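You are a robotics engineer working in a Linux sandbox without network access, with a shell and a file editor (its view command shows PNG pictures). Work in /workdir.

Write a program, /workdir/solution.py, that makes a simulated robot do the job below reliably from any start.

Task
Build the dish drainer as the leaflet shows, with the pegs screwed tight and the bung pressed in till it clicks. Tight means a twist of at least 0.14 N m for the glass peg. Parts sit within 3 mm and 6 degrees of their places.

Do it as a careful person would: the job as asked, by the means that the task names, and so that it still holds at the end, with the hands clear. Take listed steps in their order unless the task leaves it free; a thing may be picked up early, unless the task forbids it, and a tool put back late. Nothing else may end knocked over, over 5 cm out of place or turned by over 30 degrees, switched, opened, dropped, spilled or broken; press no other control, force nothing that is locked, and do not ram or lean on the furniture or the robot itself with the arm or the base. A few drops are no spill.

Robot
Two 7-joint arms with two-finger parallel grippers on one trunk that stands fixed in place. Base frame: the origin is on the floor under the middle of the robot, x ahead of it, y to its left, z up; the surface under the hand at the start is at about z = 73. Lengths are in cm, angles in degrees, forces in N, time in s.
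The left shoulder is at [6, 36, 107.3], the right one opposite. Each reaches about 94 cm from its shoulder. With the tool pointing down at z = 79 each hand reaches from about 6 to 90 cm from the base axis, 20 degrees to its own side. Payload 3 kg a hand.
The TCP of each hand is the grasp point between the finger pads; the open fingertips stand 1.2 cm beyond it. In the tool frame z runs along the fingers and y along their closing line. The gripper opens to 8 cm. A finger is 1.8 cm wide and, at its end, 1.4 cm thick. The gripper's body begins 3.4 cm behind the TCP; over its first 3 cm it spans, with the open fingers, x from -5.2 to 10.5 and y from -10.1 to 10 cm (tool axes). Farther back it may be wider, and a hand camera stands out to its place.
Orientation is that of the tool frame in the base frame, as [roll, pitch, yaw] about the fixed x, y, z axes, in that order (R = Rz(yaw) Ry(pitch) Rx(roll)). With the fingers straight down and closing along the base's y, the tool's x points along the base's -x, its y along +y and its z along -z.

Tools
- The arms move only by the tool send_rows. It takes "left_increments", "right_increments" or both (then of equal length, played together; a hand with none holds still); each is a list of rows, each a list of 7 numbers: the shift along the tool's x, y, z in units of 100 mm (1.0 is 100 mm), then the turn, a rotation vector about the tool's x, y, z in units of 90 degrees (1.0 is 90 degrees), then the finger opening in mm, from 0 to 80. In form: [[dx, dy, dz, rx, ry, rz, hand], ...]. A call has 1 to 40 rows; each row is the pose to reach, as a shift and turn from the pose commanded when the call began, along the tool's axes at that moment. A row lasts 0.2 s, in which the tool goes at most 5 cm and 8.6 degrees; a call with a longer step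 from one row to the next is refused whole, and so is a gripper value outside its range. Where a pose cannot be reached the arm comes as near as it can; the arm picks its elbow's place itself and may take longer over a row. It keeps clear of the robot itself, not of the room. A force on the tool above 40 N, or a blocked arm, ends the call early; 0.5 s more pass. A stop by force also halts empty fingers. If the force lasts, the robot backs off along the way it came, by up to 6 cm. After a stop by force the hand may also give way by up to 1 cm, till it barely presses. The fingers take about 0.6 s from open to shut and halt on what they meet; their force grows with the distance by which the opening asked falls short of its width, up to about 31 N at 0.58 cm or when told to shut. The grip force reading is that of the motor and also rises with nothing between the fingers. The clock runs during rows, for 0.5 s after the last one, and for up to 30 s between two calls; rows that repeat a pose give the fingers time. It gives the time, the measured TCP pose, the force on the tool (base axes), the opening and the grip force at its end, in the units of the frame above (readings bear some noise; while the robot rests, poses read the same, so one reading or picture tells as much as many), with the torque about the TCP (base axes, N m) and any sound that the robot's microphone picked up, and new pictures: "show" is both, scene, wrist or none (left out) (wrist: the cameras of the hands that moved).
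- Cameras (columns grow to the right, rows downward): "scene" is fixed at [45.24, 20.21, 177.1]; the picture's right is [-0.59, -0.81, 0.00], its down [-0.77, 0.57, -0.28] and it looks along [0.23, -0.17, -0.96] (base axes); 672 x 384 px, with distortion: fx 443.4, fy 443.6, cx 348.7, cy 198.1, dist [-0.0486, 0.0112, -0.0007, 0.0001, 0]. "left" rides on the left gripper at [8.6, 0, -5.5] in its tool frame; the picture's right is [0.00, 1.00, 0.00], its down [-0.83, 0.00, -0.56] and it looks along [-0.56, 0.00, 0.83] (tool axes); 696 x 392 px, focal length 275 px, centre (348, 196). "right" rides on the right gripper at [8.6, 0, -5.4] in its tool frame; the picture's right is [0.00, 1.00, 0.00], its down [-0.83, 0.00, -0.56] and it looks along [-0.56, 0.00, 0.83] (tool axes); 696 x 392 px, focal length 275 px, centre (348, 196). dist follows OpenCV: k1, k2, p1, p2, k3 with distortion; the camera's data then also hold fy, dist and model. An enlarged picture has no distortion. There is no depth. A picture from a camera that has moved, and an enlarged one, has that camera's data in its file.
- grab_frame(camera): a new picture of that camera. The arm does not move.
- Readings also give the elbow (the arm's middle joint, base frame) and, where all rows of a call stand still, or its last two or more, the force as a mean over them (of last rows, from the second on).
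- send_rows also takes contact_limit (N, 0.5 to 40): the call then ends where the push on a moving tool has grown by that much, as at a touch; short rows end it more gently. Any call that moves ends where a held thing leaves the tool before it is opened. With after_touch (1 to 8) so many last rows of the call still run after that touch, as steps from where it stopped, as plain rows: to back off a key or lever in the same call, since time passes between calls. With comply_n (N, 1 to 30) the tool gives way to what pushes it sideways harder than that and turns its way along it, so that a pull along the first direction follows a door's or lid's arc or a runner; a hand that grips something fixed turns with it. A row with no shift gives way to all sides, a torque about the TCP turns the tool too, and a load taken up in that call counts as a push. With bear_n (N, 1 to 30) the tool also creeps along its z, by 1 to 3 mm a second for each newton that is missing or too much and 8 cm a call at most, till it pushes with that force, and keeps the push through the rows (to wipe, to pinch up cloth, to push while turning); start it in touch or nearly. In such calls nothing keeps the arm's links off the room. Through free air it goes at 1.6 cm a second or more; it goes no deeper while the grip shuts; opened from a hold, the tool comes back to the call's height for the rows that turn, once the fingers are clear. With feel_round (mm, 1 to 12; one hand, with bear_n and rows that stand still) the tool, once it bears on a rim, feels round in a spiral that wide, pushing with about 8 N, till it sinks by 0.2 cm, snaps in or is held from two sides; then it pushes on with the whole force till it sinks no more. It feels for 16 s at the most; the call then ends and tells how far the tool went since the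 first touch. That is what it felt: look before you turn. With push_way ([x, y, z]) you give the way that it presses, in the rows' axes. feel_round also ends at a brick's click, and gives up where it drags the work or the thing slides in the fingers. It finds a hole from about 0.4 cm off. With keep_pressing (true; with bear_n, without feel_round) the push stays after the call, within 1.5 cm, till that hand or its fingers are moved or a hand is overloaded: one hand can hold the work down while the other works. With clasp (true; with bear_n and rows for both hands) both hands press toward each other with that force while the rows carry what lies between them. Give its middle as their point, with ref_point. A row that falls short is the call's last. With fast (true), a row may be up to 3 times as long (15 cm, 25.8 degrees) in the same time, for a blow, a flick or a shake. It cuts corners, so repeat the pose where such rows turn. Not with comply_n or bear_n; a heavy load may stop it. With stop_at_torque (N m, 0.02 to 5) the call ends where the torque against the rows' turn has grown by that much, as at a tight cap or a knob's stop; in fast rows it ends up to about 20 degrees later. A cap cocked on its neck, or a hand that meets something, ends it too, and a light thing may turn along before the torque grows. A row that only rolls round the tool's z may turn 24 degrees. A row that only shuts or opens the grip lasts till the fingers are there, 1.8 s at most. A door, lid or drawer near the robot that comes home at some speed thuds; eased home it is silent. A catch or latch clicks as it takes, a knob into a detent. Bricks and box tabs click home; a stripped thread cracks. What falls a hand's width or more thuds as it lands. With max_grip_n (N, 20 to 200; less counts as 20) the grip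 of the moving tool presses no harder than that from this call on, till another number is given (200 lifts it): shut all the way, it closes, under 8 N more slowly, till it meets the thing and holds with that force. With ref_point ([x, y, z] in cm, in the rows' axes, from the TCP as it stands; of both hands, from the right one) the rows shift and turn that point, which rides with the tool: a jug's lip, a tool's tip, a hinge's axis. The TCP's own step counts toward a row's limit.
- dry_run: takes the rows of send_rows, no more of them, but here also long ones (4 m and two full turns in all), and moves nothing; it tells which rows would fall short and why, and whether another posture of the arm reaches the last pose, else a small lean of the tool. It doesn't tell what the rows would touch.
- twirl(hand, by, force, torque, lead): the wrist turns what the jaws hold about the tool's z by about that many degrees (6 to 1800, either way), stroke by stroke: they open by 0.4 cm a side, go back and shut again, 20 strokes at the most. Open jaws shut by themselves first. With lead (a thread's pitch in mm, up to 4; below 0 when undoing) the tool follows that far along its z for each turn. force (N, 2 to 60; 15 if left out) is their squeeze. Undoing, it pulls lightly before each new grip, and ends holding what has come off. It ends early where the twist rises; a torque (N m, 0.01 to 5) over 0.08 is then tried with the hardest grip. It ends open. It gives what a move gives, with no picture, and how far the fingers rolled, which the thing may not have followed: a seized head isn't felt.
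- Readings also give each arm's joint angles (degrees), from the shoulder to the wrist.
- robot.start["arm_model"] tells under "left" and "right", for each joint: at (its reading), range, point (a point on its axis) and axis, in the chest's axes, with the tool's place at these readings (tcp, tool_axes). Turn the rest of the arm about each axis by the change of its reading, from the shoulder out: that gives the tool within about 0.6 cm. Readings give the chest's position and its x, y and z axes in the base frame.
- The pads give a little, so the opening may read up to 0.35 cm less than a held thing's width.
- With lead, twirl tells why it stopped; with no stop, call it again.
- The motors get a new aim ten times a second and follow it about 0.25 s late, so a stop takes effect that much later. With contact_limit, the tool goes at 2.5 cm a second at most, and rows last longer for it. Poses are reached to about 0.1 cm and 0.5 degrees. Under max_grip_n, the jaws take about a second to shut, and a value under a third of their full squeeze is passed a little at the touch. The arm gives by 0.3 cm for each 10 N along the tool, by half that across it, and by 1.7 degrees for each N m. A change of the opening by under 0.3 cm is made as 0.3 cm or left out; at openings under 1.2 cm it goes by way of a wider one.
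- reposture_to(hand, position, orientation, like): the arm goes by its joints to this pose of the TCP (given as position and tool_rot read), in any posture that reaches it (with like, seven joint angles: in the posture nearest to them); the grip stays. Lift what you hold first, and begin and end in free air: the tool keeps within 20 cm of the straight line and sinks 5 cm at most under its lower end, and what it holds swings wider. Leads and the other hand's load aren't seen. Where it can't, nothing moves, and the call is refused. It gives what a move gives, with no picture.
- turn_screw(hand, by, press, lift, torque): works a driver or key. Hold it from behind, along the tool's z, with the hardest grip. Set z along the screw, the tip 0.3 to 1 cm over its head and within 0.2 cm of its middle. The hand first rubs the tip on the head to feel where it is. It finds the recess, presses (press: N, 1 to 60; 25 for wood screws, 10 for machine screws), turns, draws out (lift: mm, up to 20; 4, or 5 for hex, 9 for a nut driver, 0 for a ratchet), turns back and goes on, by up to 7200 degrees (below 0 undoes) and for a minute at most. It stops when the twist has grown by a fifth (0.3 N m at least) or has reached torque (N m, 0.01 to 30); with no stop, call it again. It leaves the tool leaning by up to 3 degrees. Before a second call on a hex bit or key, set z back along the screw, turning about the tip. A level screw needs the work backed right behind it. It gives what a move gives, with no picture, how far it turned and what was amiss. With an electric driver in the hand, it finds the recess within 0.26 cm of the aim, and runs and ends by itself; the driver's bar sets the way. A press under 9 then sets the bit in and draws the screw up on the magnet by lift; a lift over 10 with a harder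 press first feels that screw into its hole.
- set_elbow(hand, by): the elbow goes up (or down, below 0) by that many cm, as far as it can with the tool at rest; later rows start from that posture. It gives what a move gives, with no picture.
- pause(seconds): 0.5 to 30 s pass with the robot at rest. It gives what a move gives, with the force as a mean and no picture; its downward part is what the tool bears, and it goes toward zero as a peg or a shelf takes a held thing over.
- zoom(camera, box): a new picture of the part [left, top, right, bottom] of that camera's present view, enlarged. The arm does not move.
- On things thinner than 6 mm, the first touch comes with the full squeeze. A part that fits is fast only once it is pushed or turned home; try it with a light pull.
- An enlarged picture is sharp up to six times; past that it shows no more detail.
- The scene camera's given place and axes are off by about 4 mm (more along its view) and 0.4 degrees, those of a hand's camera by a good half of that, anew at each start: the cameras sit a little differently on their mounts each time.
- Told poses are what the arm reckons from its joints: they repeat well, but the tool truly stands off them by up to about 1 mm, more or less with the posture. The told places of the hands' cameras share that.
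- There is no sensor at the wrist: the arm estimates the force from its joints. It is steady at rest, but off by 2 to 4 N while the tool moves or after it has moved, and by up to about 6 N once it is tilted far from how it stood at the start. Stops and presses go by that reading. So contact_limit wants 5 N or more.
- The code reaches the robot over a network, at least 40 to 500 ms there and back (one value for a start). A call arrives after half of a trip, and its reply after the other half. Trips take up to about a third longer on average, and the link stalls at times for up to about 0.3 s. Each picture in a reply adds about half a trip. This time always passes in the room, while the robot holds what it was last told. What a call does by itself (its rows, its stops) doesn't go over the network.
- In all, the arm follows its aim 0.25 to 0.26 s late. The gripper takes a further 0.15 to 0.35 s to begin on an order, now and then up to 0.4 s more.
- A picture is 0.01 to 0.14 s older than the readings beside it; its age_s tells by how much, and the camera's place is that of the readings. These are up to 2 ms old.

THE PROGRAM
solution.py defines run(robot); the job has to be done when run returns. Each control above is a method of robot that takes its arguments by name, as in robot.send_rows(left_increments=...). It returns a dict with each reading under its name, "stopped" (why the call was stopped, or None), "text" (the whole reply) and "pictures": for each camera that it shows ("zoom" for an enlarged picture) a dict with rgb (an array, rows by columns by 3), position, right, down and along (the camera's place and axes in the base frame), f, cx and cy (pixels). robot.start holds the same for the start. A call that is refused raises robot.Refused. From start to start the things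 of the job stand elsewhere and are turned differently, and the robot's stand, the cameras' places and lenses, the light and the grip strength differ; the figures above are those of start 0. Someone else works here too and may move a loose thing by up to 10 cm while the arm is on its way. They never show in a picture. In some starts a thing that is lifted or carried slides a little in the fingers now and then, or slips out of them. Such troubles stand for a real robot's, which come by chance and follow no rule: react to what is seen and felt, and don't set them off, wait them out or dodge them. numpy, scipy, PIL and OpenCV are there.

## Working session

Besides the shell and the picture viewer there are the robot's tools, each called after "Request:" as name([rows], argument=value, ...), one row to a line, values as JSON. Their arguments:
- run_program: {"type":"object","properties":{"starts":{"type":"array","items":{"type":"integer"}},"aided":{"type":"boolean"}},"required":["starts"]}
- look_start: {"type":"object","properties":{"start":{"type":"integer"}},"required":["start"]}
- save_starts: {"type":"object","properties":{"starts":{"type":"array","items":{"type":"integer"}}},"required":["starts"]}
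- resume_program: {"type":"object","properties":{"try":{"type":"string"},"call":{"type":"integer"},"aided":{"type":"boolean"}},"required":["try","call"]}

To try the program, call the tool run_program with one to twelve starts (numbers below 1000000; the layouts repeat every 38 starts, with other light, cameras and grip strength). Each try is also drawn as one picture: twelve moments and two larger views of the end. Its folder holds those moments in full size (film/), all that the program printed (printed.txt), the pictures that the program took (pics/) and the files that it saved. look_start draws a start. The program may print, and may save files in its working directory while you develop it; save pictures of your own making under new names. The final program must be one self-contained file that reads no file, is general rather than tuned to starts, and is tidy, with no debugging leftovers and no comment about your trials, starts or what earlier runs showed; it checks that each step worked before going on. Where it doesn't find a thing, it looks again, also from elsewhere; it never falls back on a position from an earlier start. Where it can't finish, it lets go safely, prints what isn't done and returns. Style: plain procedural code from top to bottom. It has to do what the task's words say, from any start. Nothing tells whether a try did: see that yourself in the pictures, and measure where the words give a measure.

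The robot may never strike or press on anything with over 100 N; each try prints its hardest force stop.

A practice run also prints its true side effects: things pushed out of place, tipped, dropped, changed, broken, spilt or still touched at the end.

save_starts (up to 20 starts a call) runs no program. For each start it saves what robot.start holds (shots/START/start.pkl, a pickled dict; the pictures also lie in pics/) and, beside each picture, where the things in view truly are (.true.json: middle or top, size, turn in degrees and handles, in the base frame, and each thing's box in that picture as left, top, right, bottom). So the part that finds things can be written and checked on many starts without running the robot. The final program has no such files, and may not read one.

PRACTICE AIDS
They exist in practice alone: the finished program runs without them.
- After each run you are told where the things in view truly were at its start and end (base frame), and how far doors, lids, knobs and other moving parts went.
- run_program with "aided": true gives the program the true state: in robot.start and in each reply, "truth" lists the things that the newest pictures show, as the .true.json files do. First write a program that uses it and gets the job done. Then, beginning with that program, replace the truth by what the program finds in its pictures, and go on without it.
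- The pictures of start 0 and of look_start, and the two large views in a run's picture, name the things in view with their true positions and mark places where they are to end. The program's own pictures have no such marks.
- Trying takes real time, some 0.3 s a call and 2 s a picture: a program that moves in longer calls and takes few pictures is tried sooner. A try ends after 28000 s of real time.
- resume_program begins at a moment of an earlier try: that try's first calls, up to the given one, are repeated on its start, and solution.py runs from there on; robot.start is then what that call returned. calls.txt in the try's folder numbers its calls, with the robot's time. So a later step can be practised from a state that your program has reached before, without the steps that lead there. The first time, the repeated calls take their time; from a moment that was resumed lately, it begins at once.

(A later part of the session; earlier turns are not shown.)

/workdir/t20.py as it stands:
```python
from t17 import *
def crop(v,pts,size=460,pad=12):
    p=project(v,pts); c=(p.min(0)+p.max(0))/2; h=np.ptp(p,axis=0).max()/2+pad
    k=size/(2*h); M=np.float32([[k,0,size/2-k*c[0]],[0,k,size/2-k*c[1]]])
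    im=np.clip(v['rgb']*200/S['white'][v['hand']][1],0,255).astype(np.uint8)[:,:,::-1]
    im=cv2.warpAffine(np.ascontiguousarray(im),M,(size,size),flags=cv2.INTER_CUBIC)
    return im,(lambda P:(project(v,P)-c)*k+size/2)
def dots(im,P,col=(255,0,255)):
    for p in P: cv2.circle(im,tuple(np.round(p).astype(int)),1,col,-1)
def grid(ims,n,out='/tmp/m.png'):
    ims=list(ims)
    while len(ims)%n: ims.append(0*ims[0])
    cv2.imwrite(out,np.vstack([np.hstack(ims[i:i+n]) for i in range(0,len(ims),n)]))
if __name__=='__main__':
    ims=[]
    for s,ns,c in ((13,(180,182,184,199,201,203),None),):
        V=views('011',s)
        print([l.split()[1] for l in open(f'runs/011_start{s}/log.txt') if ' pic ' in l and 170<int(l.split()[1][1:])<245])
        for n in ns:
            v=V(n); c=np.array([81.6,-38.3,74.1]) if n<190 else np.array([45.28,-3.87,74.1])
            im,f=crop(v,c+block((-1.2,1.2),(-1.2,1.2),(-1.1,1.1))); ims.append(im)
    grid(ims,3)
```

```bash
cd /workdir; cat src/45_find.py src/50_plan.py
```

```text
# ---------------------------------------------------------------- finding the parts

def specks(kind, count=70):
    """Points spread through the part, many of them near its ends, and the material of each."""
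    chance = np.random.default_rng(0)
    pieces = KIT[kind]["pieces"]
    sizes = np.array([np.linalg.norm(np.ptp(corners, axis=0)) for corners, _ in pieces])
    groups = {}
    for (corners, material), size in zip(pieces, sizes):
        n = int(round(count * size / sizes.sum()))
        a, b = corners[chance.integers(len(corners), size=(2, n))]
        points = a + chance.beta(0.4, 0.4, (n, 1)) * (b - a)
        points += (corners.mean(0) - points) * np.minimum(0.2 / np.ptp(corners, axis=0), 0.5)
        groups.setdefault(material, []).append(points - middle_of(kind))
    return [(np.vstack(points), material) for material, points in groups.items()]


def evidence(view, material, others):
    """For each pixel, from -1 to 1, whether it speaks against or for the material; nan where it can't tell."""
    if material == "pale":
        like = mask_of(view, "white") * paint(view, [carry(S["board"], BOARD * (0.97, 0.99, 0))])
        like *= 1 - paint(view, [carry(S["base"], BASE["pieces"][0][0])], 2)
        against = 1 - mask_of(view, "white")
    else:
        like = mask_of(view, material)
        against = 0.15 + 0.85 * np.maximum(mask_of(view, "board"), mask_of(view, "white"))
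    like = np.clip(1.5 * like, 0, 1)
    image = (like - against * (1 - like)) * (1 - paint(view, others, 1))
    return np.where(hidden_mask(view) > 0, np.nan, image).astype(np.float32)


def poses_of(rest, x):
    """Poses from rows of: the middle's place, a lean about x and y, a yaw."""
    T = np.tile(np.eye(4), (len(x), 1, 1))
    lean = Rotation.from_rotvec(x[:, 3:6] * (1, 1, 0), degrees=True)
    T[:, :3, :3] = (lean * Rotation.from_rotvec(x[:, 3:6] * (0, 0, 1), degrees=True)).as_matrix() @ rest[:3, :3]
    T[:, :3, 3] = x[:, :3]
    return T


def agreement(groups, T, views, images):
    """How well the pictures bear out each of the poses T, from -1 to 1; each material has to show."""
    shares = []
    for points, material in groups:
        world = points @ T[:, :3, :3].transpose(0, 2, 1) + T[:, None, :3, 3]
        values = np.hstack([sample(image[material], np.clip(project(view, world), -9, 999), np.nan)
                            for view, image in zip(views, images)])
        seen = np.isfinite(values).sum(1)
        weight = np.maximum(seen + 0.15 * (values.shape[1] - seen), len(points) * min(len(views), 1.5))
        shares.append(np.nansum(values, 1) / weight)
    return (np.mean(shares, 0) + np.min(shares, 0)) / 2


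def search(kind, views, others=(), near=None):
    """Poses, best first, at which the part's colours fill the places where the views would show it."""
    chance = np.random.default_rng(len(others))
    groups = specks(kind)
    images = [{m: evidence(view, m, others) for m in {m for _, m in groups}} for view in views]
    widened = [{m: cv2.dilate(np.nan_to_num(e), np.ones((5, 5))) + 0 * e for m, e in image.items()} for image in images]
    ground = relief([])
    found = []
    for rest in KIT[kind]["rests"]:
        height = carry(resting(kind, rest, 0, 0, 0), middle_of(kind))[2]

        def merit(x, maps):
            gap = x[:, 2] - height - level_at(ground, x)
            return (agreement(groups, poses_of(rest, x), views, maps)
                    - 0.004 * np.hypot(x[:, 3], x[:, 4]) - 0.04 * np.abs(gap) - np.maximum(-gap - 1, 0))

        guesses = [np.zeros((0, 6))]
        for (view, image), (points, material) in itertools.product(zip(views, images), groups):
            pixels = np.argwhere(np.nan_to_num(image[material]) > 0.6)[:, ::-1]
            if len(pixels) > 5:
                x = np.zeros((10000, 6))
                x[:, 5] = chance.uniform(-180, 180, len(x))
                x[::3, 5] = heading(S["board"][:3, 0]) + 90 * np.round(x[::3, 5] / 90)
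                arm = np.einsum("nij,nj->ni", poses_of(rest, x)[:, :3, :3], chance.choice(points, len(x)))
                pixels = chance.choice(pixels, len(x))
                for _ in range(2):
                    x[:, :3] = on_level(view, pixels, (level_at(ground, x) + height + arm[:, 2])[:, None]) - arm
                guesses.append(x)
        x = np.vstack(guesses)
        local = carry(inv(S["board"]), x[:, :3])
        keep = (np.abs(local[:, 1]) < TABLE[:, 1].max()) & ((local[:, 0] < 19) | (np.abs(local[:, 1]) > 22))
        x = x[keep if near is None else keep & (np.linalg.norm(x[:, :2] - near[:2], axis=1) < near[2])]
        if len(x):
            x = chance.permutation(x)[:8000]
            x = x[np.argsort(-merit(x, widened))[:24]]
            for scale in 0.8 ** np.arange(12):
                steps = chance.normal(size=(len(x), 24, 6)) * scale * np.array([0.6, 0.6, 0.3, 3, 3, 8])
                steps *= chance.random(steps.shape) < 0.6
                steps[:, 0] = 0
                tried = x[:, None] + steps
                values = merit(tried.reshape(-1, 6), images).reshape(len(x), -1)
                x = tried[np.arange(len(x)), values.argmax(1)]
            poses = poses_of(rest, x) @ shift(*-middle_of(kind))
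            chosen = []
            for i in np.argsort(-values.max(1)):
                if len(chosen) < 3 and all(apart(kind, poses[i], poses[j]) > 0.8 for j in chosen):
                    chosen.append(i)
            found += [(values[i].max(), poses[i]) for i in chosen]
    return sorted(found, key=lambda pair: -pair[0])


def twins_of(kind):
    return np.array([turn("z", 360 * k / KIT[kind]["twins"]) for k in range(KIT[kind]["twins"])])


def apart(kind, A, B):
    """How far, at the most, a point of the part lies from its like, between two poses."""
    corners = corners_of(kind)
    if KIT[kind]["twins"] > 2:
        corners = corners * (0, 0, 1)
    return min(np.linalg.norm(carry(A, corners) - carry(B @ twin, corners), axis=1).max()
               for twin in twins_of(kind)[:2])


def levelled(kind, pose):
    """The nearest pose, with the same middle, in which the part would rest on a level top."""
    up = pose[2, :3]
    if KIT[kind]["twins"] > 2 and abs(up[2]) < 0.7:
        up = unit(up * (1, 1, 0))
    else:
        up = np.sign(up) * (np.abs(up) == np.abs(up).max())
    up, middle = pose[:3, :3] @ up, carry(pose, middle_of(kind))
    return shift(*middle) @ turn(unit(np.cross(up, UP)), angle(up, UP)) @ shift(*-middle) @ pose


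def refit(kind, pose, views, play=0.6, others=()):
    """Fits a part that stands or lies somewhere: level, unless a tilt suits the views clearly better."""
    pivot = shift(*carry(pose, middle_of(kind)))
    level = levelled(kind, pose)
    gap = headroom(relief([]), carry(level, corners_of(kind)))
    down = abs(gap) < 0.4 and (kind, round(level[2, 2])) != ("hoop", 1)
    level, quality = fit(KIT[kind], raised(level, -gap * down), views, (1, 1, 0.2 * (not down), 0, 0, 10), play, pivot,
                         others)
    if quality < 0.9:
        tilted, better = fit(KIT[kind], pose, views, (1, 1, 0.3, 6, 6, 10), play, pivot, others)
        if better > quality + 0.1:
            return tilted, better
    return level, quality


def marks_seen(kind, pose, views):
    """From -1 to 1, whether the holes that this pose would show are there."""
    shape = {"pieces": [], "rims": KIT[kind].get("rims", ())}
    found = []
    for view in views:
        near = max(1.5, 0.08 * view["f"] / np.linalg.norm(eye(view)[:3, 3] - pose[:3, 3]))
        pairs = match(view, outline(view, shape, pose, hidden_mask(view)), pose, round(2 * near))
        found += list(np.abs(misses(view, pairs, pose)) < near)
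    return (2 * sum(found) - len(found)) / max(len(found), 30 * len(views))


def stand_of(kind):
    """The stand that hides the divider's lower end."""
    return [carry(S["board"], piece) for piece in STANDS[kind]] if kind == "divider" else []


def find(kind, views, known=(), near=None):
    """The pose of one more part of this kind in the views, or None."""
    others = [piece for part in known for piece in pieces_of(part)]
    colours = {material for _, material in KIT[kind]["pieces"]}
    alike = [piece for part in known if KIT[part["kind"]]["pieces"][0][1] in colours for piece in pieces_of(part)]
    guesses = search(kind, views, alike + stand_of(kind), near)
    best, merit = None, 0.7
    ground = relief([])
    for value, guess in guesses:
        if value > max(0.25, guesses[0][0] - 0.2):
            pose, quality = refit(kind, guess, views, 0.6, (others if kind != "hoop" else []) + stand_of(kind))
            gap = headroom(ground, carry(pose, corners_of(kind)))
            total = value + quality + 0.5 * marks_seen(kind, pose, views) - 0.3 * min(abs(gap), 1)
            note("   guess", kind, "%.2f %.2f %.2f" % (value, quality, total), carry(pose, middle_of(kind)), pose[:3, 2]) if S.get("verbose") else 0  # dbg
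            clash = any(np.linalg.norm(centre_of(part) - carry(pose, middle_of(kind))) < 1 for part in known)
            if total > merit and quality > 0.35 and not clash:
                best, merit = pose, total
    note("find", kind, "%.2f" % merit, *((carry(best, middle_of(kind)), best[:3, 2], "yaw %.1f" % heading(best[:3, 0])) if best is not None else ()))  # dbg
    return best


def look_around(target, distance, span, hand=None):
    """Views of a place, `span` to each side, from up to three directions."""
    hand = hand or min(HANDS, key=lambda h: np.linalg.norm(target - S["shoulder"][h]))
    heights, views = surroundings(grow=4), []
    for yaws in ((-80, -55, -30), (0,), (80, 55, 30)):
        for yaw, lean, farther in itertools.product(yaws, (0, 15, 30), (0, 7)):
            T = viewpoint(hand, target, distance + farther, yaw, lean)
            if strain(hand, T) < 3 and room(hand, T[None], hand_points(8), heights)[0] > 1.5:
                bring_in(hand, T, 8.0)
                views.append(look(hand, target + block((-span, span), (-span, span), (0,))))
                break
    return views


def survey(hand, place):
    """Looks over a part of the table and notes the parts whose places aren't known."""
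    target = carry(S["board"], place)
    views = look_around(target, 38, 30, hand)
    for kind in KIT:
        for part in S["parts"]:
            if views and part["kind"] == kind and part["pose"] is None:
                part["pose"] = find(kind, views, standing(), (target[0], target[1], 30))
                if part["pose"] is None:
                    break
                part["seen"] = centre_of(part)


def inspect(part):
    """Looks closely, from several sides, where the part was last seen. Returns whether it is there."""
    part["pose"], target = None, part["seen"]
    size = np.linalg.norm(np.ptp(corners_of(part["kind"]), axis=0)) / 2
    views = look_around(target, 20 + size / 2, size + 3)
    if views:
        part["pose"] = find(part["kind"], views, standing(), (target[0], target[1], size + 4))
    if part["pose"] is not None:
        part["seen"], part["inspected"] = centre_of(part), True
    return part["pose"] is not None


def locate(part):
    """Looks for a part, first round its last place and then all over the table."""
    places = [(x, y, 0) for x in (0, -24) for y in (-30, 0, 30)] + [(20, -40, 0), (20, 40, 0)]
    if part["seen"] is not None:
        last = carry(inv(S["board"]), part["seen"]) * (1, 1, 0)
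        places = [last] + sorted(places, key=lambda place: np.linalg.norm(place - last))
    for place in places:
        part["pose"] = None
        survey(None, place)
        if part["pose"] is not None and inspect(part):
            return True
    return False


# ---------------------------------------------------------------- choosing hands and grips

BACK = shift(0, 0, -3.0)  # the last stretch, along the fingers
ON_PAD = [(0, 0.3), (0, 0.6), (0, 0.95), (0.45, 0.6), (-0.45, 0.6), (0.45, 0.9), (-0.45, 0.9), (0.7, 1.05), (-0.7, 1.05)]


def grips_of(kind):
    """The tool poses, in the part's frame, at which the hand's body keeps clear of it; their spans and costs."""
    if kind not in S["grips"]:
        grips, points = [], filling(kind)
        flips = (0,) if KIT[kind]["twins"] > 2 else (0, 180)
        for point, closing, width, opening, widest, choices, cost in HOLDS[kind]:
            for slant, flip, (x, z) in itertools.product(np.arange(-172.5, 181, 7.5), flips, ON_PAD[:choices]):
                if abs(slant) <= widest:
                    G = facing((0, 0, 0), flip + 90 * (closing == "x"), slant) @ shift(-x, 0, -z)
                    G = shift(*point) @ turn("x", 90 * (closing == "z")) @ G
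                    q = carry(inv(G), points)
                    if not any(np.any((q[:, 0] > xs[0] - 0.3) & (q[:, 0] < xs[1] + 0.3) & (np.abs(q[:, 1]) < ys[1] + 0.3)
                                      & (q[:, 2] < zs[1] + 0.4)) for xs, ys, zs in HAND_BOXES):
                        grips.append((G, (width, opening), cost + min(abs(slant), 60) / 25 + 2 * np.hypot(x, z - 0.3)))
        S["grips"][kind] = [np.array(column) for column in zip(*grips)]
    return S["grips"][kind]


def access(kind, pose, heights):
    """For each hand and grip, the cost of holding the part at this pose, and the best tool pose for it."""
    grips, spans, _ = grips_of(kind)
    tools = (pose @ twins_of(kind))[None] @ grips[:, None]
    costs = np.full((2,) + tools.shape[:2], np.inf)
    for h, hand in enumerate(HANDS):
        steep = (tools[..., 2, 2] < -0.45) & (np.abs(tools[..., 2, 1]) < 0.5)
        T = tools[steep]
        costs[h][steep] = (strain(hand, T) + 0.3 * strain(hand, raised(T @ BACK, 6))
                           + (np.arccos(np.clip(-T[:, 2, 2], -1, 1)) / 0.6) ** 2)
        for opening in set(spans[:, 1]):
            pick = np.isfinite(costs[h]) & (spans[:, 1:] == opening)
            if pick.any():
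                free = np.minimum(*[room(hand, T, hand_points(opening), heights)
                                    for T in (tools[pick], tools[pick] @ BACK)])
                costs[h][pick] += np.where(free < 0.08, np.inf, 3 * np.maximum(0.5 - free, 0))
    best = costs.argmin(2)
    return costs.min(2), tools[np.arange(len(grips)), best]


def lay_bys(kind, heights):
    """Free poses in which the part can be set down between two grips."""
    rests = {"rail": [UPRIGHT], "peg": [UPRIGHT], "holder": KIT["holder"]["rests"][:3],
             "bung": [turn("y", tilt) for tilt in (0, 10, 90, 105)]}.get(kind, [])  # a tilted bung settles by itself
    spots = [(-21, -8), (-21, 8)] + [(-20, y) for y in (0, -16, 16)] + [(-28, y) for y in (-8, 8)]
    wide = cv2.dilate(heights, np.ones((13, 13), np.uint8))
    poses = []
    for rest in rests:
        upright = rest[2, 2] > 0.999
        for yaw in range(0, 360, 45) if not upright else (0,) if KIT[kind]["twins"] > 2 else (0, 60, 90, 120):
            level = S["board"][2, 3] - BOARD_THICKNESS
            here = [resting(kind, turn("z", yaw) @ rest, *carry(S["board"], (x, y, 0))[:2], level) for x, y in spots]
            poses += [T for T in here if level_at(wide, carry(T, filling(kind))).max() < level + 0.05][:7 if upright else 2]
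    return poses


def route(part, goal, heights, detours=True):
    """The first leg of the best way to bring the part to the goal (None: to any lay-by), or None if there is none.

    A leg has the hand, the part's width, the tool poses at which it is taken and left, and the whole way's cost."""
    kind = part["kind"]
    grips, spans, grip_costs = grips_of(kind)
    for skew in (0, -10, 10, -20, 20) if kind == "bung" else (0,):  # so small a part turns in the closing jaws
        pose = shift(*centre_of(part)) @ turn("z", skew) @ shift(*-centre_of(part)) @ part["pose"]
        places = [pose] + ([] if goal is None else [goal])
        options = [access(kind, pose, heights) for pose in places]
        if np.isfinite(options[0][0]).any():
            break
    else:
        return None
    if goal is not None:
        askew = (kind == "peg") * (np.abs(grips[:, 2, 2]) < 0.999)  # a peg is turned by the wrist
        options[1] = (options[1][0] + np.where(askew, np.inf, grip_costs), options[1][1])
    if goal is None or (detours and np.min(options[0][0] + options[1][0] + grip_costs) > 5):
        places += lay_bys(kind, heights)
        options += [access(kind, pose, heights) for pose in places[len(options):]]
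    costs = np.array([cost + 3 * (k > 1 and 0.1 < abs(places[k][2, 2]) < 0.99) for k, (cost, _) in enumerate(options)])
    legs = np.array([np.min(cost + costs + grip_costs, axis=(1, 2)) for cost in costs]) + 4
    to_go = np.where(np.arange(len(places)) == 1, 0, np.inf) if goal is not None else np.zeros(len(places))
    for _ in range(3):
        to_go = np.minimum(to_go, np.min(legs + to_go, axis=1))
    if len(places) < 2 or not np.isfinite(legs[0, 1:] + to_go[1:]).any():
        return None
    k = 1 + np.argmin(legs[0, 1:] + to_go[1:])
    h, g = np.unravel_index(np.argmin(costs[0] + costs[k] + grip_costs), costs[0].shape)
    return {"hand": HANDS[h], "span": spans[g], "take": options[0][1][h, g], "leave": options[k][1][h, g],
            "grip": grips[g], "last": goal is not None and k == 1, "cost": legs[0, k] + to_go[k]}
```

```bash
cd /workdir; cat src/60_handle.py src/80_run.py src/90_dbg.py src/91_dev.py efull.py e9.py
```

```text
# ---------------------------------------------------------------- taking and leaving

def in_front(view, part):
    """The pieces of other parts that are nearer to the camera than this one."""
    distance = np.linalg.norm(centre_of(part) - eye(view)[:3, 3])
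    return [piece for piece in silhouettes(part) if np.linalg.norm(piece.mean(0) - eye(view)[:3, 3]) < distance]


def holding(hand):
    """Whether the fingers are still as far apart as the part is wide; if not, the part counts as lost."""
    part = S["held"].get(hand)
    if part and reading(hand, "width") < max(part["width"] - 0.45, 0.15):
        note("LOST", part["kind"], S["reply"]["stopped"])  # dbg
        part.update(seen=tool(hand)[:3, 3] * (1, 1, 0) + UP * S["board"][2, 3], pose=None, inspected=False)
        del S["held"][hand]
    return hand in S["held"]


def back_off(hand, opening=None):
    """Draws the open fingers away from what they were round."""
    if opening is not None:
        grip(hand, opening)
    back = tool(hand) @ BACK
    send(hand, line(hand, tool(hand), back, 1.5) + line(hand, back, raised(back, 5)))


def take(part, leg):
    """Looks at the part once more, grips it and lifts it. Returns whether the hand holds it."""
    hand, kind = leg["hand"], part["kind"]
    width, opening = leg["span"]
    bring_in(hand, raised(leg["take"] @ BACK, 5), opening)
    view = look(hand, np.vstack(pieces_of(part)), 2.0)
    pose, quality = fit(KIT[kind], part["pose"], [view], (0.5, 0.5, 0.02, 0.2, 0.2, 3), 0.7, shift(*centre_of(part)),
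                        in_front(view, part) + stand_of(kind))
    note("take", kind, hand, "q%.2f" % quality, as_six(inv(part["pose"]) @ pose), pose[:3, 3])  # dbg
    if quality < 0.55:
        part["pose"] = None
        return False
    moved, T = apart(kind, pose, part["pose"]), pose @ inv(part["pose"]) @ leg["take"]
    part["pose"], part["seen"] = pose, carry(pose, middle_of(kind))
    if moved > 0.8:
        return False
    move(hand, T @ BACK)
    move(hand, T, step=0.5, contact_limit=8)
    miss = as_six(inv(T) @ tool(hand))
    if np.linalg.norm(miss[:3]) < 0.45 and -0.35 < grip(hand, 0) - width < 0.25:
        S["held"][hand] = part
        part.update(in_hand=inv(leg["grip"] @ nudge(miss * (1, 0, 1, 0, 1, 0))), home=pose)
        part.update(width=width, opening=opening, inspected=False)
        move(hand, raised(tool(hand), 3), step=0.8)
        return holding(hand)
    back_off(hand, opening)
    part["pose"] = None
    return False


def check_grip(hand, view):
    """Finds from the view how the part now lies between the fingers: as it was taken, or slid."""
    part = S["held"][hand]
    shape, pose = KIT[part["kind"]], view["tool"] @ part["in_hand"]
    roll, pitch = {"hoop": (2, 1), "peg": (0.2, 0.2)}.get(part["kind"], (0.3, 1))
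    found, quality = fit(shape, pose, [view], (0.04, 0.02, 0.04, roll, 0.6 * pitch, 0.3), 0.3, view["tool"])
    note("in hand", part["kind"], "q%.2f" % quality, as_six(inv(view["tool"]) @ found @ inv(part["in_hand"])))  # dbg
    for drop in (0, 0.6, 1.2) if quality < 0.9 else ():
        start = pose if not drop else view["tool"] @ shift(*-drop * view["tool"][2, :3] * (1, 0, 1)) @ part["in_hand"]
        slid, better = fit(shape, start, [view], (0.1, 0.02, 0.2, roll, 3 * pitch, 0.3), 0.7, view["tool"])
        note("   slid?", "q%.2f" % better, as_six(inv(view["tool"]) @ slid @ inv(part["in_hand"]))) if better > quality + 0.03 else 0  # dbg
        if better > quality + 0.12:
            found, quality = slid, better - 0.1
    if quality > 0.35:
        part["in_hand"] = inv(view["tool"]) @ found


def let_go(hand):
    part = S["held"].pop(hand)
    part["pose"] = tool(hand) @ part["in_hand"]
    part["seen"] = centre_of(part)
    back_off(hand, part["opening"])


def set_down(hand, target):
    """Stands the held part on the table, at this pose."""
    part = S["held"][hand]
    travel(hand, raised(target, 2) @ inv(part["in_hand"]))
    if holding(hand):
        check_grip(hand, snap(hand))
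        T = target @ inv(part["in_hand"])
        move(hand, raised(T, 0.6))
        move(hand, raised(T, -0.15), step=0.15, contact_limit=6)
    if holding(hand):
        let_go(hand)
        part["pose"] = target


def clear_way(part):
    """Moves aside the loose part that most hinders the hand at this one. Returns whether there was one."""
    def ease(neighbour):
        return np.min(access(part["kind"], part["pose"], surroundings(part, neighbour))[0] + grips_of(part["kind"])[2])

    def distance(neighbour):
        return np.linalg.norm(centre_of(neighbour) - centre_of(part))

    loose = [p for p in standing(part) if not p["fitted"] and distance(p) < 16]
    for neighbour in sorted(loose, key=lambda p: (ease(p), distance(p))):
        leg = route(neighbour, None, surroundings(neighbour))
        note("clear way", neighbour["kind"], centre_of(neighbour), leg is not None)  # dbg
        if leg:
            if take(neighbour, leg):
                set_down(leg["hand"], leg["leave"] @ inv(leg["grip"]))
            return True
    return False


def fetch(parts, goal):
    """Gets one of these like parts into a hand that can fit it. Returns the hand and the part's pose to be, or None."""
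    kind = parts[0]["kind"]
    for _ in range(12):
        for part in parts:
            if part["pose"] is None and not part.get("missing"):
                part["missing"] = not locate(part)
            if part["pose"] is not None and kind == "bung" and not part["inspected"] and not inspect(part):
                part["missing"] = not locate(part)
        loose = [part for part in parts if part["pose"] is not None]
        if not loose:
            return None
        direct = [route(part, goal, surroundings(part), False) for part in loose]
        order = np.argsort([leg["cost"] if leg else np.inf for leg in direct], kind="stable")
        for part in [loose[k] for k in order]:
            leg = route(part, goal, surroundings(part))
            if leg:
                break
        if leg:
            note("leg", kind, leg["hand"], "%.1f" % leg["cost"], leg["last"], lean_and_yaw(leg["hand"], leg["take"]), lean_and_yaw(leg["hand"], leg["leave"]))  # dbg
        if not leg:
            if not clear_way(loose[0]):
                return None
        elif take(part, leg):
            if leg["last"]:
                return leg["hand"], leg["leave"] @ inv(leg["grip"])
            set_down(leg["hand"], leg["leave"] @ inv(leg["grip"]))
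    return None


def steps():
    """The leaflet's steps: each part's kind and its pose in the base's frame as it is put in."""
    middle = np.mean(STUD_Y)
    return ([("rail", shift(x, middle, BOSS_TOP) @ turn("z", 90)) for x in (STUD_X, -STUD_X)]
            + [("peg", shift(x, y, RAIL_TOP + THREAD)) for x in (STUD_X, -STUD_X) for y in STUD_Y]
            + [("hoop", shift(0, middle + y, RAIL_TOP - FITS["hoop"][0])) for y in HOOP_HOLES]
            + [("bung", shift(*DRAIN[:2], DRAIN[2] - FITS["bung"][0])), ("holder", shift(*FRAME, TRAY_FLOOR)),
               ("divider", shift(*FRAME, TRAY_FLOOR + 0.4) @ turn("z", 90))])


def build(to_do):
    """Works the steps off the list. Returns what stopped it, or None."""
    if not get_ready():
        return "the base was not found"
    checkpoint("ready")  # dbg
    draw_nearer()
    while to_do:
        kind, goal = to_do[0]
        if not install(kind, goal):
            return f"the next {kind} could not be found or fitted"
        to_do.pop(0)
        note("STEP", 13 - len(to_do), kind); checkpoint("s%d" % (13 - len(to_do)))  # dbg
    return None if hoops_upright() else "a hoop still leans"


def clear_hands():
    for hand in HANDS:
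        if holding(hand):
            set_down(hand, S["held"][hand]["home"])
        park(hand)


def run(robot):
    wake(robot)
    to_do = steps()
    try:
        trouble = build(to_do)
    except robot.Refused as refusal:
        trouble = f"a move was refused: {refusal}"
    if trouble:
        print(f"Not finished: {trouble}. Still to fit: {', '.join(kind for kind, _ in to_do) or 'nothing'}.")
    else:
        print("The dish drainer is built.")
    clear_hands()
import os, pickle, time, traceback  # dbg
np.set_printoptions(precision=2, suppress=True, linewidth=220)  # dbg
def note(*a):  # dbg
    if S.get("logfile") == "-": return print(*a)  # dbg
    with open(S.get("logfile", "log.txt"), "a") as f: print(S.get("reply", {}).get("time_s", ""), "#%d" % S.get("calls", 0), *a, file=f)  # dbg
def draw(view, pairs, T):  # dbg
    im = view.setdefault("dbg", np.ascontiguousarray(np.clip(view["rgb"] * 190 / S["white"][view["hand"]][1], 0, 255).astype(np.uint8)[:, :, ::-1]))  # dbg
    for p, r in zip(project(view, carry(T, pairs[0])), misses(view, pairs, T)):  # dbg
        cv2.circle(im, (int(round(p[0])), int(round(p[1]))), 1, (0, 255, 0) if abs(r) < 1.5 else (0, 0, 255), -1)  # dbg
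    if "tag" in view: cv2.imwrite(view["tag"] + ".jpg", im)  # dbg
def keep(view):  # dbg
    S["calls"] = S.get("calls", 0) + 1; S["pics"] = S.get("pics", 2) + 1  # dbg
    view["tag"] = "d%04d" % S["calls"]; note("pic", view["hand"], view["tag"], "f%.0f" % view["f"], "w", view["width"])  # dbg
def told(hand, n, options, A):  # dbg
    S["calls"] = S.get("calls", 0) + 1; r = S["reply"]; T = tool(hand)  # dbg
    more = " | ".join(l for l in r["text"].split("\n") if not l.startswith(("left_", "right_", "chest", "time_s", "stops so far", "force stops so", "hardest press")) and "joints allow" not in l)  # dbg
    if isinstance(options, dict): options = " ".join("%s=%s" % (k[:7], v) for k, v in options.items() if k != "push_way")  # dbg
    note("  ", hand[0], n, T[:3, 3], "y%.0f t%.0f" % (heading(-T[:3, 0]), angle(-UP, T[:3, 2])), "e", T[:3, 3] - A[:3, 3], Rotation.from_matrix(T[:3, :3] @ A[:3, :3].T).as_rotvec(degrees=True).round(1), "F", reading(hand, "contact_force"), "T", reading(hand, "torque"), "w", reading(hand, "width"), "q", np.r_[reading(hand, "joint angles"), reading(hand, "elbow")].round(0).astype(int), options or "", more)  # dbg
def checkpoint(name):  # dbg
    note("CHECKPOINT", name, "call", S["calls"])  # dbg
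    pickle.dump({k: v for k, v in S.items() if k not in ("robot", "reply", "grips")}, open("cp_%s.pkl" % name, "wb"))  # dbg
def restore(robot, blob):  # dbg
    import base64, zlib  # dbg
    S.update(pickle.loads(zlib.decompress(base64.b64decode(blob))), robot=robot, reply=robot.start, grips={})  # dbg
_run=run
def run(robot):
    try: _run(robot)
    except Exception:
        note(traceback.format_exc()); print(traceback.format_exc()[-200:])
def run(robot):
    try:
        S['tries']=1; wake(robot); get_ready(); checkpoint('ready')
        draw_nearer()
        for k,(kind,goal) in enumerate(steps()):
            if k<11:
                S['parts'].append({'kind':kind,'pose':S['base']@raised(goal,-THREAD*(kind=='peg')),'fitted':True,'seen':None,'inspected':False}); continue
            part=install(kind,goal); note('STEP',k,kind,part is not None); checkpoint('s%d'%k)
            if part is None and kind=='holder': break
    except Exception:
        note(traceback.format_exc()); print(traceback.format_exc()[-200:])
```

```bash
cd /workdir; cat src/70_fit.py; cat mock.py
```

```text
# ---------------------------------------------------------------- fitting

# how deep each part goes into its place, how far short of that it may seem to stay, and the push that ends it
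FITS = {"rail": (STUD_TOP - BOSS_TOP, 0.3, 12), "peg": (0.5, 0.3, 0), "hoop": (1.4, 0.35, 10),
        "bung": (0.8, 0.45, 22), "holder": (1.15, 0.45, 0), "divider": (8.6, 0.5, 0)}
THREAD, PITCH, TIGHT = 0.4, 0.1, 0.25  # a peg's travel on its stud; the twist asked, with a margin, in N m


def base_moved(base):
    for part in S["parts"]:
        if part["fitted"]:
            part["pose"] = base @ inv(S["base"]) @ part["pose"]
    S["base"] = base


def seek_base(hand):
    """Looks for the base from above. Returns whether it was found."""
    for yaw, distance in ((0, 36), (40, 42), (-40, 42)):
        bring_in(hand, viewpoint(hand, S["base"][:3, 3], distance, yaw * side_of(hand), 8))
        base = find_base(snap(hand))
        if base is not None:
            base_moved(base)
            return True
    return False


def follow_base(view, hiding):
    """Corrects the base's pose from a view at close range. Returns whether it was where it was thought to be."""
    base, quality = fit(BASE, S["base"], [view], (0.1, 0.1, 0.02, 0, 0, 0.2), 0.45, None, silhouettes() + hiding)
    note("base q%.2f" % quality, as_six(inv(S["base"]) @ base), as_six(inv(S["board"]) @ base))  # dbg
    if quality > 0.6:
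        base_moved(base)
    return quality > 0.6


def socket(kind, view, hiding):
    """The base's pose as told by the edges right at the place for this kind of part, and how well they show."""
    hosts = [part for part in standing() if part["fitted"]
             and part["kind"] == {"peg": "rail", "hoop": "rail", "divider": "holder"}.get(kind)]
    rims = {"bung": [DRAIN_RIM], "holder": [FRAME_RIM]}.get(kind, []) + [
        (carry(inv(S["base"]) @ part["pose"], rim), way, material)
        for part in hosts for rim, way, material in KIT[part["kind"]]["rims"]]
    pivot = S["base"] @ shift(*np.vstack([rim for rim, _, _ in rims] or [UP]).mean(0))
    base, quality = fit({"pieces": [], "rims": rims}, S["base"], [view], (0.06, 0.06, 0, 0, 0, 0.1), 0.3, pivot,
                        silhouettes(*hosts) + hiding)
    note("socket q%.2f" % quality, as_six(inv(pivot) @ base @ inv(S["base"]) @ pivot))  # dbg
    return base if quality > 0.5 else S["base"], quality


def sight(hand, goal, height):
    """Hovers over the goal and looks at the held part and the base. Returns the tool pose that fits the part."""
    for sought in (False, True):
        part = S["held"][hand]
        travel(hand, raised(S["base"] @ goal, height) @ inv(part["in_hand"]))
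        if not holding(hand):
            return None
        view = snap(hand)
        check_grip(hand, view)
        hiding = pieces_of(dict(part, pose=view["tool"] @ part["in_hand"]))
        there = follow_base(view, hiding)
        base, quality = socket(part["kind"], view, hiding)
        if there or sought or quality > 0.8:
            return base @ goal @ inv(part["in_hand"])
        if not seek_base(hand) or not holding(hand):
            break
    return None


def line_up(hand, T):
    """Brings the held part, with the tool at T, as near to its place as the arm allows."""
    part = S["held"].get(hand)
    corners = carry(part["in_hand"], corners_of(part["kind"])) if part else np.zeros((1, 3))
    for _ in range(3):
        move(hand, T, step=1.0)
        if np.linalg.norm((carry(T, corners) - carry(tool(hand), corners))[:, :2], axis=1).max() < 0.08:
            break


def wiggle(hand, T, phase):
    """Bears lightly on the held part and stirs it about the place of T, so that it finds its way in."""
    here = shift(*(T - tool(hand))[:2, 3] / 2, 0) @ tool(hand)
    poses = []
    for k in range(1, 25):
        radius, a = 0.28 * np.sin(np.pi * k / 24), k + phase
        poses.append(shift(radius * np.cos(a), radius * np.sin(a), 0) @ here @ turn("z", 2.5 * radius * np.sin(1.7 * a)))
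    send(hand, poses, bear_n=6, push_way=[float(x) for x in -tool(hand)[2, :3]])
    ease(hand)


def lower(hand, level):
    """Goes down a little past this level, or till the held part meets something."""
    way = tool(hand)[2, 3] - level + 0.4
    move(hand, raised(tool(hand), -way), step=0.15 if way < 5 else 0.25, contact_limit=7)


def corner_first(hand, T):
    """Dips a corner of the holder into the frame, slides it into the frame's corner, and lets the rest follow."""
    corner = shift(*carry(T @ S["held"][hand]["in_hand"], (0, 0, 0))) @ S["base"] @ shift(-4.2, 2.8, 0)
    corner[:3, 3] -= S["base"][:3, 3]
    tilt = nudge([0, 0, 0, -4, -3, 0])

    def held(inward, height, lean):
        return corner @ shift(inward, -inward, height) @ lean @ inv(corner) @ T

    depth = FITS["holder"][0]
    line_up(hand, held(0.35, depth + 0.3, tilt))
    lower(hand, held(0, depth - 0.35, tilt)[2, 3])
    height = tool(hand)[2, 3] - held(0, 0, tilt)[2, 3]
    note("insert corner dipped %.2f" % (depth - height))  # dbg
    move(hand, held(-0.25, height + 0.03, tilt), step=0.15, contact_limit=10)
    lower(hand, held(0, 0.4, tilt)[2, 3])
    height = tool(hand)[2, 3] - held(0, 0, tilt)[2, 3]
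    note("insert corner dipped %.2f" % (depth - height))  # dbg
    move(hand, held(-0.1, height + 0.1, UPRIGHT), step=0.2, contact_limit=10)


def insert(hand, goal):
    """Lowers the held part into its place, stirring it where it catches. Returns whether it went in."""
    kind = S["held"][hand]["kind"]
    depth, slack, force = FITS[kind]
    clicks = S["clicks"]
    for _ in range(3):
        T = sight(hand, goal, depth + 1.5)
        if T is None:
            return False

        def short():
            return tool(hand)[2, 3] - T[2, 3]

        if kind == "holder":
            corner_first(hand, T)
        else:
            line_up(hand, raised(T, depth + 0.3))
        for phase in range(4):
            if phase:
                wiggle(hand, T, 2 * phase)
                note("insert wiggled", "short %.2f" % short())  # dbg
            if short() > (slack if phase else 0) and (phase == 0 or kind in ("rail", "divider")):
                lower(hand, T[2, 3])
            note("insert", kind, "short %.2f" % short(), "of", depth)  # dbg
            if force and (short() < slack or kind == "bung"):
                push(hand, force, max(short(), 0))
                note("insert pushed", "short %.2f" % short(), S["clicks"])  # dbg
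            if not holding(hand):
                return False
            if short() < slack or S["clicks"] > clicks:
                return True
        move(hand, raised(T, depth + 1.5), step=0.8)
        if not holding(hand):
            return False
    return False


def press_home(hand, part):
    """Presses on the bung with the closed fingertips. Returns whether it clicked or went all the way down."""
    clicks, top = S["clicks"], carry(part["pose"], (0, 0, 2.2 + 1.15))
    tools = np.array([facing(top, yaw, lean) for yaw in range(-180, 180, 10) for lean in (0, -8, 8)])
    free = room(hand, tools, hand_points(0), surroundings(part))
    T = tools[np.argmin(strain(hand, tools) + 10 * np.maximum(0.7 - free, 0) + 100 * (1 + tools[:, 2, 2]))]
    travel(hand, raised(T, 2.5), 0.0)
    line_up(hand, raised(T, 1.0))
    push(hand, 33, 1.0)
    short = tool(hand)[2, 3] - T[2, 3]
    note("pressed home", "short %.2f" % short, S["clicks"] - clicks)  # dbg
    back_off(hand)
    return S["clicks"] > clicks or abs(short) < 0.15


def screw(hand):
    """Turns the peg between the fingers till it is tight. Returns whether the twist rose to what was asked."""
    for _ in range(4):
        S["reply"] = S["robot"].twirl(hand=hand, by=1800, force=15, torque=TIGHT, lead=10 * PITCH)
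        told(hand, 0, "twirl", tool(hand))  # dbg
        if "torque asked" in (S["reply"]["stopped"] or ""):
            return True
    return False


def as_seen(part, views):
    """The pose of a part in its place as the views show it, sunk or leaning, and how well it shows."""
    kind, place = part["kind"], part["pose"]
    sunk = [carry(place, np.minimum(corners, (99, 99, FITS[kind][0]))) for corners, _ in KIT[kind]["pieces"]
            if kind in ("hoop", "divider") and corners[:, 2].min() < FITS[kind][0]]
    spread = (0.03, 0.03, 0.2, 1.5, 0.2, 0.3) if kind == "hoop" else (0.03, 0.03, 0.2, 0.5, 0.5, 0.5)
    pose, quality = fit(KIT[kind], place, views, spread, 0.8, place, in_front(views[0], part) + sunk)
    note("in place", kind, "q%.2f" % quality, as_six(inv(place) @ pose))  # dbg
    return pose, quality


def in_place(part, hand):
    """Looks whether the part sits in its place: at once, and in doubt again from several sides."""
    def sits(views):
        pose, quality = as_seen(part, views)
        off = as_six(inv(part["pose"]) @ pose)
        return quality > 0.5 and np.hypot(*off[:2]) < 0.4 and off[2] < 0.3 and np.linalg.norm(off[3:]) < 6

    view = snap(hand)
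    follow_base(view, [])
    if sits([view]):
        return True
    seek_base(hand)
    return sum(sits([view]) for view in look_around(centre_of(part), 24, 9, hand)) > 1


def install(kind, goal):
    """Fetches a part of this kind and fits it at the goal, a pose in the base's frame. Returns whether it sits."""
    parts = [part for part in S["parts"] if part["kind"] == kind and not part["fitted"]]
    for _ in range(S.get("tries", 5)):
        got = fetch(parts, S["base"] @ goal)
        if got is None:
            return False
        hand, turned = got[0], inv(S["base"]) @ got[1]
        part = S["held"][hand]
        if insert(hand, turned):
            fast = kind == "peg" and screw(hand)
            let_go(hand)
            part["pose"], part["fitted"] = S["base"] @ raised(turned, -THREAD * (kind == "peg")), True
            fast = fast or (kind == "bung" and press_home(hand, part))
            if fast or (kind != "bung" and in_place(part, hand)):
                return True
            part["pose"], part["fitted"] = None, False
        elif holding(hand):
            set_down(hand, part["home"])
        parts = [part]
    return False


def straighten(hoop, pose):
    """Takes a leaning hoop by its top and stands it upright in its holes."""
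    costs, tools = access("hoop", hoop["pose"], surroundings(hoop))
    h, g = np.unravel_index(np.argmin(costs + grips_of("hoop")[2]), costs.shape)
    hand, upright = HANDS[h], tools[h, g]
    leaning = shift(*(pose @ inv(hoop["pose"]) @ upright - upright)[:3, 3]) @ upright
    bring_in(hand, raised(leaning @ BACK, 1), 2.0)
    move(hand, leaning @ BACK)
    move(hand, leaning, step=0.5, contact_limit=8)
    grip(hand, 0)
    move(hand, shift(*(upright - leaning)[:3, 3]) @ tool(hand), step=0.2, contact_limit=8)
    back_off(hand, 2.0)


def hoops_upright():
    """Looks along the hoops and straightens those that lean. Returns whether all stand upright."""
    hoops = [part for part in S["parts"] if part["kind"] == "hoop"]
    for attempt in range(4):
        target = np.mean([centre_of(hoop) for hoop in hoops], 0)
        hand = min(HANDS, key=lambda h: np.linalg.norm(target - S["shoulder"][h]))
        bring_in(hand, viewpoint(hand, target, 26, heading(S["base"][:3, 0]), 8), 8.0)
        view = snap(hand)
        follow_base(view, [])
        seen = [(hoop, *as_seen(hoop, [view])) for hoop in hoops]
        leaning = [(hoop, pose) for hoop, pose, quality in seen if quality > 0.5 and angle(pose[:3, 2], UP) > 2.6]
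        if not leaning or attempt == 3:
            return not leaning
        for hoop, pose in leaning:
            straighten(hoop, pose)


def draw_nearer():
    """Pulls the base a little toward the robot if a stud lies too far off for an upright hand."""
    def out_of_reach(by):
        tops = [carry(S["base"], (STUD_X - by, y, RAIL_TOP + 7.7)) for y in STUD_Y]
        return any(min(strain(hand, facing(top)) for hand in HANDS) > 1.2 for top in tops)

    by = next((by for by in np.arange(0, 4.3, 0.3) if not out_of_reach(by)), 4.3)
    if by:
        behind_rim = S["base"] @ facing((-7.4, 0, TRAY_FLOOR + 1.5))
        hand = min(HANDS, key=lambda h: strain(h, behind_rim))
        bring_in(hand, raised(behind_rim, 4), 5.0)
        move(hand, behind_rim, step=0.5, contact_limit=7)
        move(hand, tool(hand) @ shift(by + 0.7, 0, 0), step=0.4, contact_limit=20)
        move(hand, tool(hand) @ shift(-0.5, 0, 0))
        back_off(hand)
        base_moved(S["base"] @ shift(-by, 0, 0))
        seek_base(hand)


def get_ready():
    """Finds the base, learns how the cameras sit and notes where the parts lie. Returns whether that went well."""
    S["board"] = S["base"] = shift(70, 0, 74)
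    S["parts"] = [{"kind": kind, "pose": None, "seen": None, "fitted": False, "inspected": False}
                  for kind in KIT for _ in range(KIT[kind]["count"])]
    move("left", facing((53, 43, 103)))
    move("right", facing((54, -5, 110)))
    base = find_base(snap("right"))
    if base is not None:
        S["base"] = base
    elif not seek_base("right"):
        return False
    S["board"], S["mapped"], bases = S["base"], True, []
    for hand in ("right", "left"):
        base, quality = learn_camera(hand)
        if quality < 0.6 and seek_base(hand):
            base, quality = learn_camera(hand)
        if quality < 0.4:
            return False
        bases.append(as_six(base) * (1, 1, 1, 0, 0, 1))
        S["board"] = S["base"] = nudge(np.mean(bases, 0))
        survey(hand, (1, 28 * side_of(hand), 0))
    return True
"""smoke test of the control flow: python3 mock.py START [extra.py]; vision is stubbed by the truth"""
import sys,os,build,json,pickle,time
s=int(sys.argv[1]); G={}
src=build.source()+('\n'+open(sys.argv[2]).read() if len(sys.argv)>2 else '')
open('/tmp/mock_src.py','w').write(src)
exec(compile(src,'/tmp/mock_src.py','exec'),G); globals().update(G)
import t13
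t13.scene(s); TRUE=[dict(p) for p in t13.S['parts']]; B=t13.S['base'].copy()
start=pickle.load(open(f'/workdir/shots/{s}/start.pkl','rb'))
os.makedirs('/tmp/mock',exist_ok=True); os.chdir('/tmp/mock'); open('log.txt','w')
class Robot:
    class Refused(Exception): pass
    def __init__(s):
        s.start=start; s.r=dict(start); s.t=0; s.T={}; s.w={h:8. for h in HANDS}; s.held={}; s.mount={}
        for h in HANDS:
            T=shift(*start[h+'_position']); T[:3,:3]=Rotation.from_euler('xyz',start[h+'_tool_rot'],degrees=True).as_matrix(); s.T[h]=T
            s.mount[h]=inv(T)@camera_pose(start['pictures'][h])
    def reply(s,stopped=None,**k):
        r=dict(s.r,time_s=round(s.t,1),stopped=stopped,text='',**k)
        for h in HANDS:
            r[h+'_position']=list(s.T[h][:3,3]); r[h+'_tool_rot']=list(Rotation.from_matrix(s.T[h][:3,:3]).as_euler('xyz',degrees=True)); r[h+'_width']=s.w[h]
        return r
    def send_rows(s,left_increments=None,right_increments=None,**o):
        stopped=None
        for h,rows in (('left',left_increments),('right',right_increments)):
            if not rows: continue
            json.dumps([rows,o]); assert 1<=len(rows)<=40; A=s.T[h]; k=3 if o.get('fast') else 1
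            for row in rows:
                T=A@nudge(np.array(row[:6])*(10,10,10,90,90,90)); d=as_six(inv(s.T[h])@T)
                assert np.linalg.norm(d[:3])<=5*k and (np.linalg.norm(d[3:])<=8.6*k or (abs(d[5])<=24 and np.hypot(d[3],d[4])<.01)),('step',d)
                assert 0<=row[6]<=80
                s.T[h]=T; s.t+=.2
                if not np.isfinite(G['strain'](h,T)) and 'base' in G['S']: G['note']('MOCK: strained',h,T[:3,3])
            w=rows[-1][6]/10
            if h in s.held:
                p,I,pw=s.held[h]; p['pose']=s.T[h]@I
                if w>pw:
                    del s.held[h]
                    if p['kind']=='bung': p['pose']=levelled('bung',p['pose'])
                else: w=pw
            elif w<.1:
                for p in TRUE:
                    q=carry(inv(s.T[h])@p['pose'],np.vstack([filling(p['kind'])]*1)); q=q[(abs(q[:,0])<1.3)&(abs(q[:,2]-.3)<1.2)&(abs(q[:,1])<s.w[h]/2)]
                    if len(q):
                        pw=min((x[2] for x in HOLDS[p['kind']]),key=lambda x:abs(x-2*abs(q[:,1]).max()-.05)); s.held[h]=(p,inv(s.T[h])@p['pose'],pw); w=pw; break
            s.w[h]=w
        s.t+=.7
        if 'stop_at_torque' in o: stopped='torque'
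        return s.reply(stopped)
    def zoom(s,camera,box):
        assert all(isinstance(b,int) for b in box) and 0<=box[0]<box[2]<=696 and 0<=box[1]<box[3]<=392,box
        C=s.T[camera]@s.mount[camera]; k=696/(box[2]-box[0]); s.t+=.3
        return s.reply(pictures={'zoom':{'rgb':np.full((392,696,3),120,np.uint8),'position':C[:3,3],'right':C[:3,0],'down':C[:3,1],'along':C[:3,2],'f':275*k,'cx':(348-box[0])*k,'cy':(196-box[1])*k}})
    def twirl(s,**k): s.t+=50; s.w[k['hand']]=2.6; s.held.pop(k['hand'],0); return s.reply('torque asked')
    def set_elbow(s,**k): return s.reply()
    def pause(s,seconds): s.t+=seconds; return s.reply()
real_fit=G['fit']
def fit(shape,T,views,*a,**k):
    real_fit(shape,T,views,*a,**k); return T,.95
def find(kind,views,known=(),near=None):
    for p in TRUE:
        c=centre_of(p)
        if p['kind']==kind and (near is None or np.linalg.norm(c[:2]-near[:2])<near[2]) and not any(q['kind']==kind and np.linalg.norm(centre_of(q)-c)<1 for q in known) and not any(p is v[0] for v in R.held.values()): return p['pose'].copy()
G.update(fit=fit,find=find,find_base=lambda *a:B.copy(),calibrate=lambda *a:(B.copy(),.99),draw=lambda *a:0)
R=Robot(); t0=time.time(); G['run'](R)
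print('sim %.0f s, calls %d, cpu %.0f s'%(R.t,G['S']['calls'],time.time()-t0), 'strained rows:',open('log.txt').read().count('MOCK'))
```

```bash
cd /workdir; ls runs; cat ev.sh lg.sh ed.py t28.py; grep -h twirl runs/011_*/log.txt | cut -c1-60,200-520 | head -12
```

```text
002_start0
003_start0
004_start0
005_start0
006_start0
006_start13
006_start16
006_start3
006_start4
006_start6
006_start7
006_start8
007_start0
007_start10
007_start12
007_start13
007_start15
007_start18
007_start19
007_start2
007_start3
007_start5
007_start6
007_start8
008_start0
008_start2
008_start3
008_start7
009_start0
009_start2
009_start7
010_start0
010_start7
011_start0
011_start12
011_start13
011_start5
012_start0
012_start12
012_start5
#!/bin/bash
# ev.sh RUN_startS [pattern] : event lines
grep -E "${2:-STEP|LOST|in place|insert|leg |Trace|Error|clear way|in hand|slid|socket|pressed|take |heard}" runs/$1/log.txt | sed -E 's/ +/ /g; s/\[ /[/g; s/ \]/]/g; s/ q \[[^]]*\]//; s/ T \[[^]]*\]//; s/-0\. /0 /g; s/0\.([ ]|\])/0\1/g; s/stopped in row ([0-9]+) \([a-z]+ hand\): the force on the tool changed by as much as was asked[^|]*/TOUCH \1/' | cut -d' ' -f2- | cut -c1-${3:-130}
#!/bin/bash
# lg.sh RUN_startS FROM TO : compact log lines by call number
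awk -v a=$2 -v b=$3 '{n=substr($2,2)+0; if (n>=a && n<=b) print}' runs/$1/log.txt | grep -v " pic " | sed -E 's/ +/ /g; s/\[ /[/g; s/ \]/]/g; s/force stops so far: [0-9]+[^|]*//; s/stopped in row ([0-9]+) \([a-z]+ hand\): the force on the tool changed by as much as was asked.*/TOUCH \1/; s/hardest press of base[^|]*//; s/(force )?stops so far[^|]*//; s/ q \[[^]]*\]//; s/ T \[[^]]*\]//; s/-0\. /0 /g; s/0\.([ ]|\])/0\1/g' | cut -c1-${4:-230}
def sub(f,*pairs):
    t=open('/workdir/src/'+f).read()
    for a,b in zip(pairs[::2],pairs[1::2]):
        assert a in t,(f,a); t=t.replace(a,b)
    open('/workdir/src/'+f,'w').write(t)
def cut(f,a,b,new):
    """replace from the first a up to the next b (None: the end)"""
    t=open('/workdir/src/'+f).read(); i=t.index(a); j=len(t) if b is None else t.index(b,i+1)
    open('/workdir/src/'+f,'w').write(t[:i]+new+t[j:])
from t20 import *
ims=[]
for run,s in (('012',0),('011',13)):
    V=views(run,s); L=[l.split() for l in open(f'runs/{run}_start{s}/log.txt')]; pics=[]
    for l in L:
        if len(l)>2 and l[2]=='pic': pics.append(int(l[1][1:]))
        if 'CHECKPOINT' in l: break
    vs=[V(n) for n in pics[-3:]]; T=S['board']@shift(-7.3,22.8,0)@turn('z',90); S['verbose']=1
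    find('divider',vs,standing())
    for v in vs:
        im,f=crop(v,carry(T,corners_of('divider')),230,20); dots(im,f(carry(T,corners_of('divider')))); ims.append(im)
        e=np.nan_to_num(evidence(v,'pale',[])); v2=dict(v,rgb=np.repeat((e[...,None]+1)/2*S['white'][v['hand']][1],3,2)); ims.append(crop(v2,carry(T,corners_of('divider')),230,20)[0])
        col=(sample(v['rgb'],project(v,carry(T,block((-1.5,1.5),(0,),(4,9))))).mean(0)+2)/S['white'][v['hand']]; print(np.log(col[0]/col[1]),np.log(col[2]/col[1]),col[1])
grid(ims,6)
214.8 #89    r 0 [76.97 -7.84 85.22] y-95 t1 e [0. 0. 0.] [0
261.1 #90    r 0 [76.91 -7.83 85.08] y-23 t1 e [0. 0. 0.] [0| stopped: the twist at the wrist rose to the torque asked for
342.5 #106    r 0 [66.   12.83 85.05] y-66 t1 e [0. 0. 0.] [
389.4 #107    r 0 [65.97 12.88 84.89] y-4 t0 e [0. 0. 0.] [0 5 | stopped: the twist at the wrist rose to the torque asked for
1057.3 #443    l 0 [66.02 13.31 85.19] y-90 t0 e [0. 0. 0.] rokes: 2
1072.6 #449    l 0 [65.97 13.17 85.16] y-90 t0 e [0. 0. 0.] okes: 2
1087.6 #455    l 0 [66.03 13.32 85.15] y-91 t0 e [0. 0. 0.] okes: 2
521.6 #222    l 0 [66.92 22.25 85.27] y125 t1 e [0. 0. 0.] [ strokes: 7
568.8 #223    l 0 [66.66 22.19 85.23] y-92 t1 e [0. 0. 0.] [: 5 | stopped: the twist at the wrist rose to the torque asked for
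1635.5 #642    l 0 [67.06 22.61 85.22] y-89 t0 e [0. 0. 0.] rokes: 2
1652.9 #648    l 0 [67.28 22.88 85.11] y-90 t0 e [0. 0. 0.] okes: 2
1670.4 #654    l 0 [67.29 22.61 85.12] y-90 t0 e [0. 0. 0.] okes: 2
```

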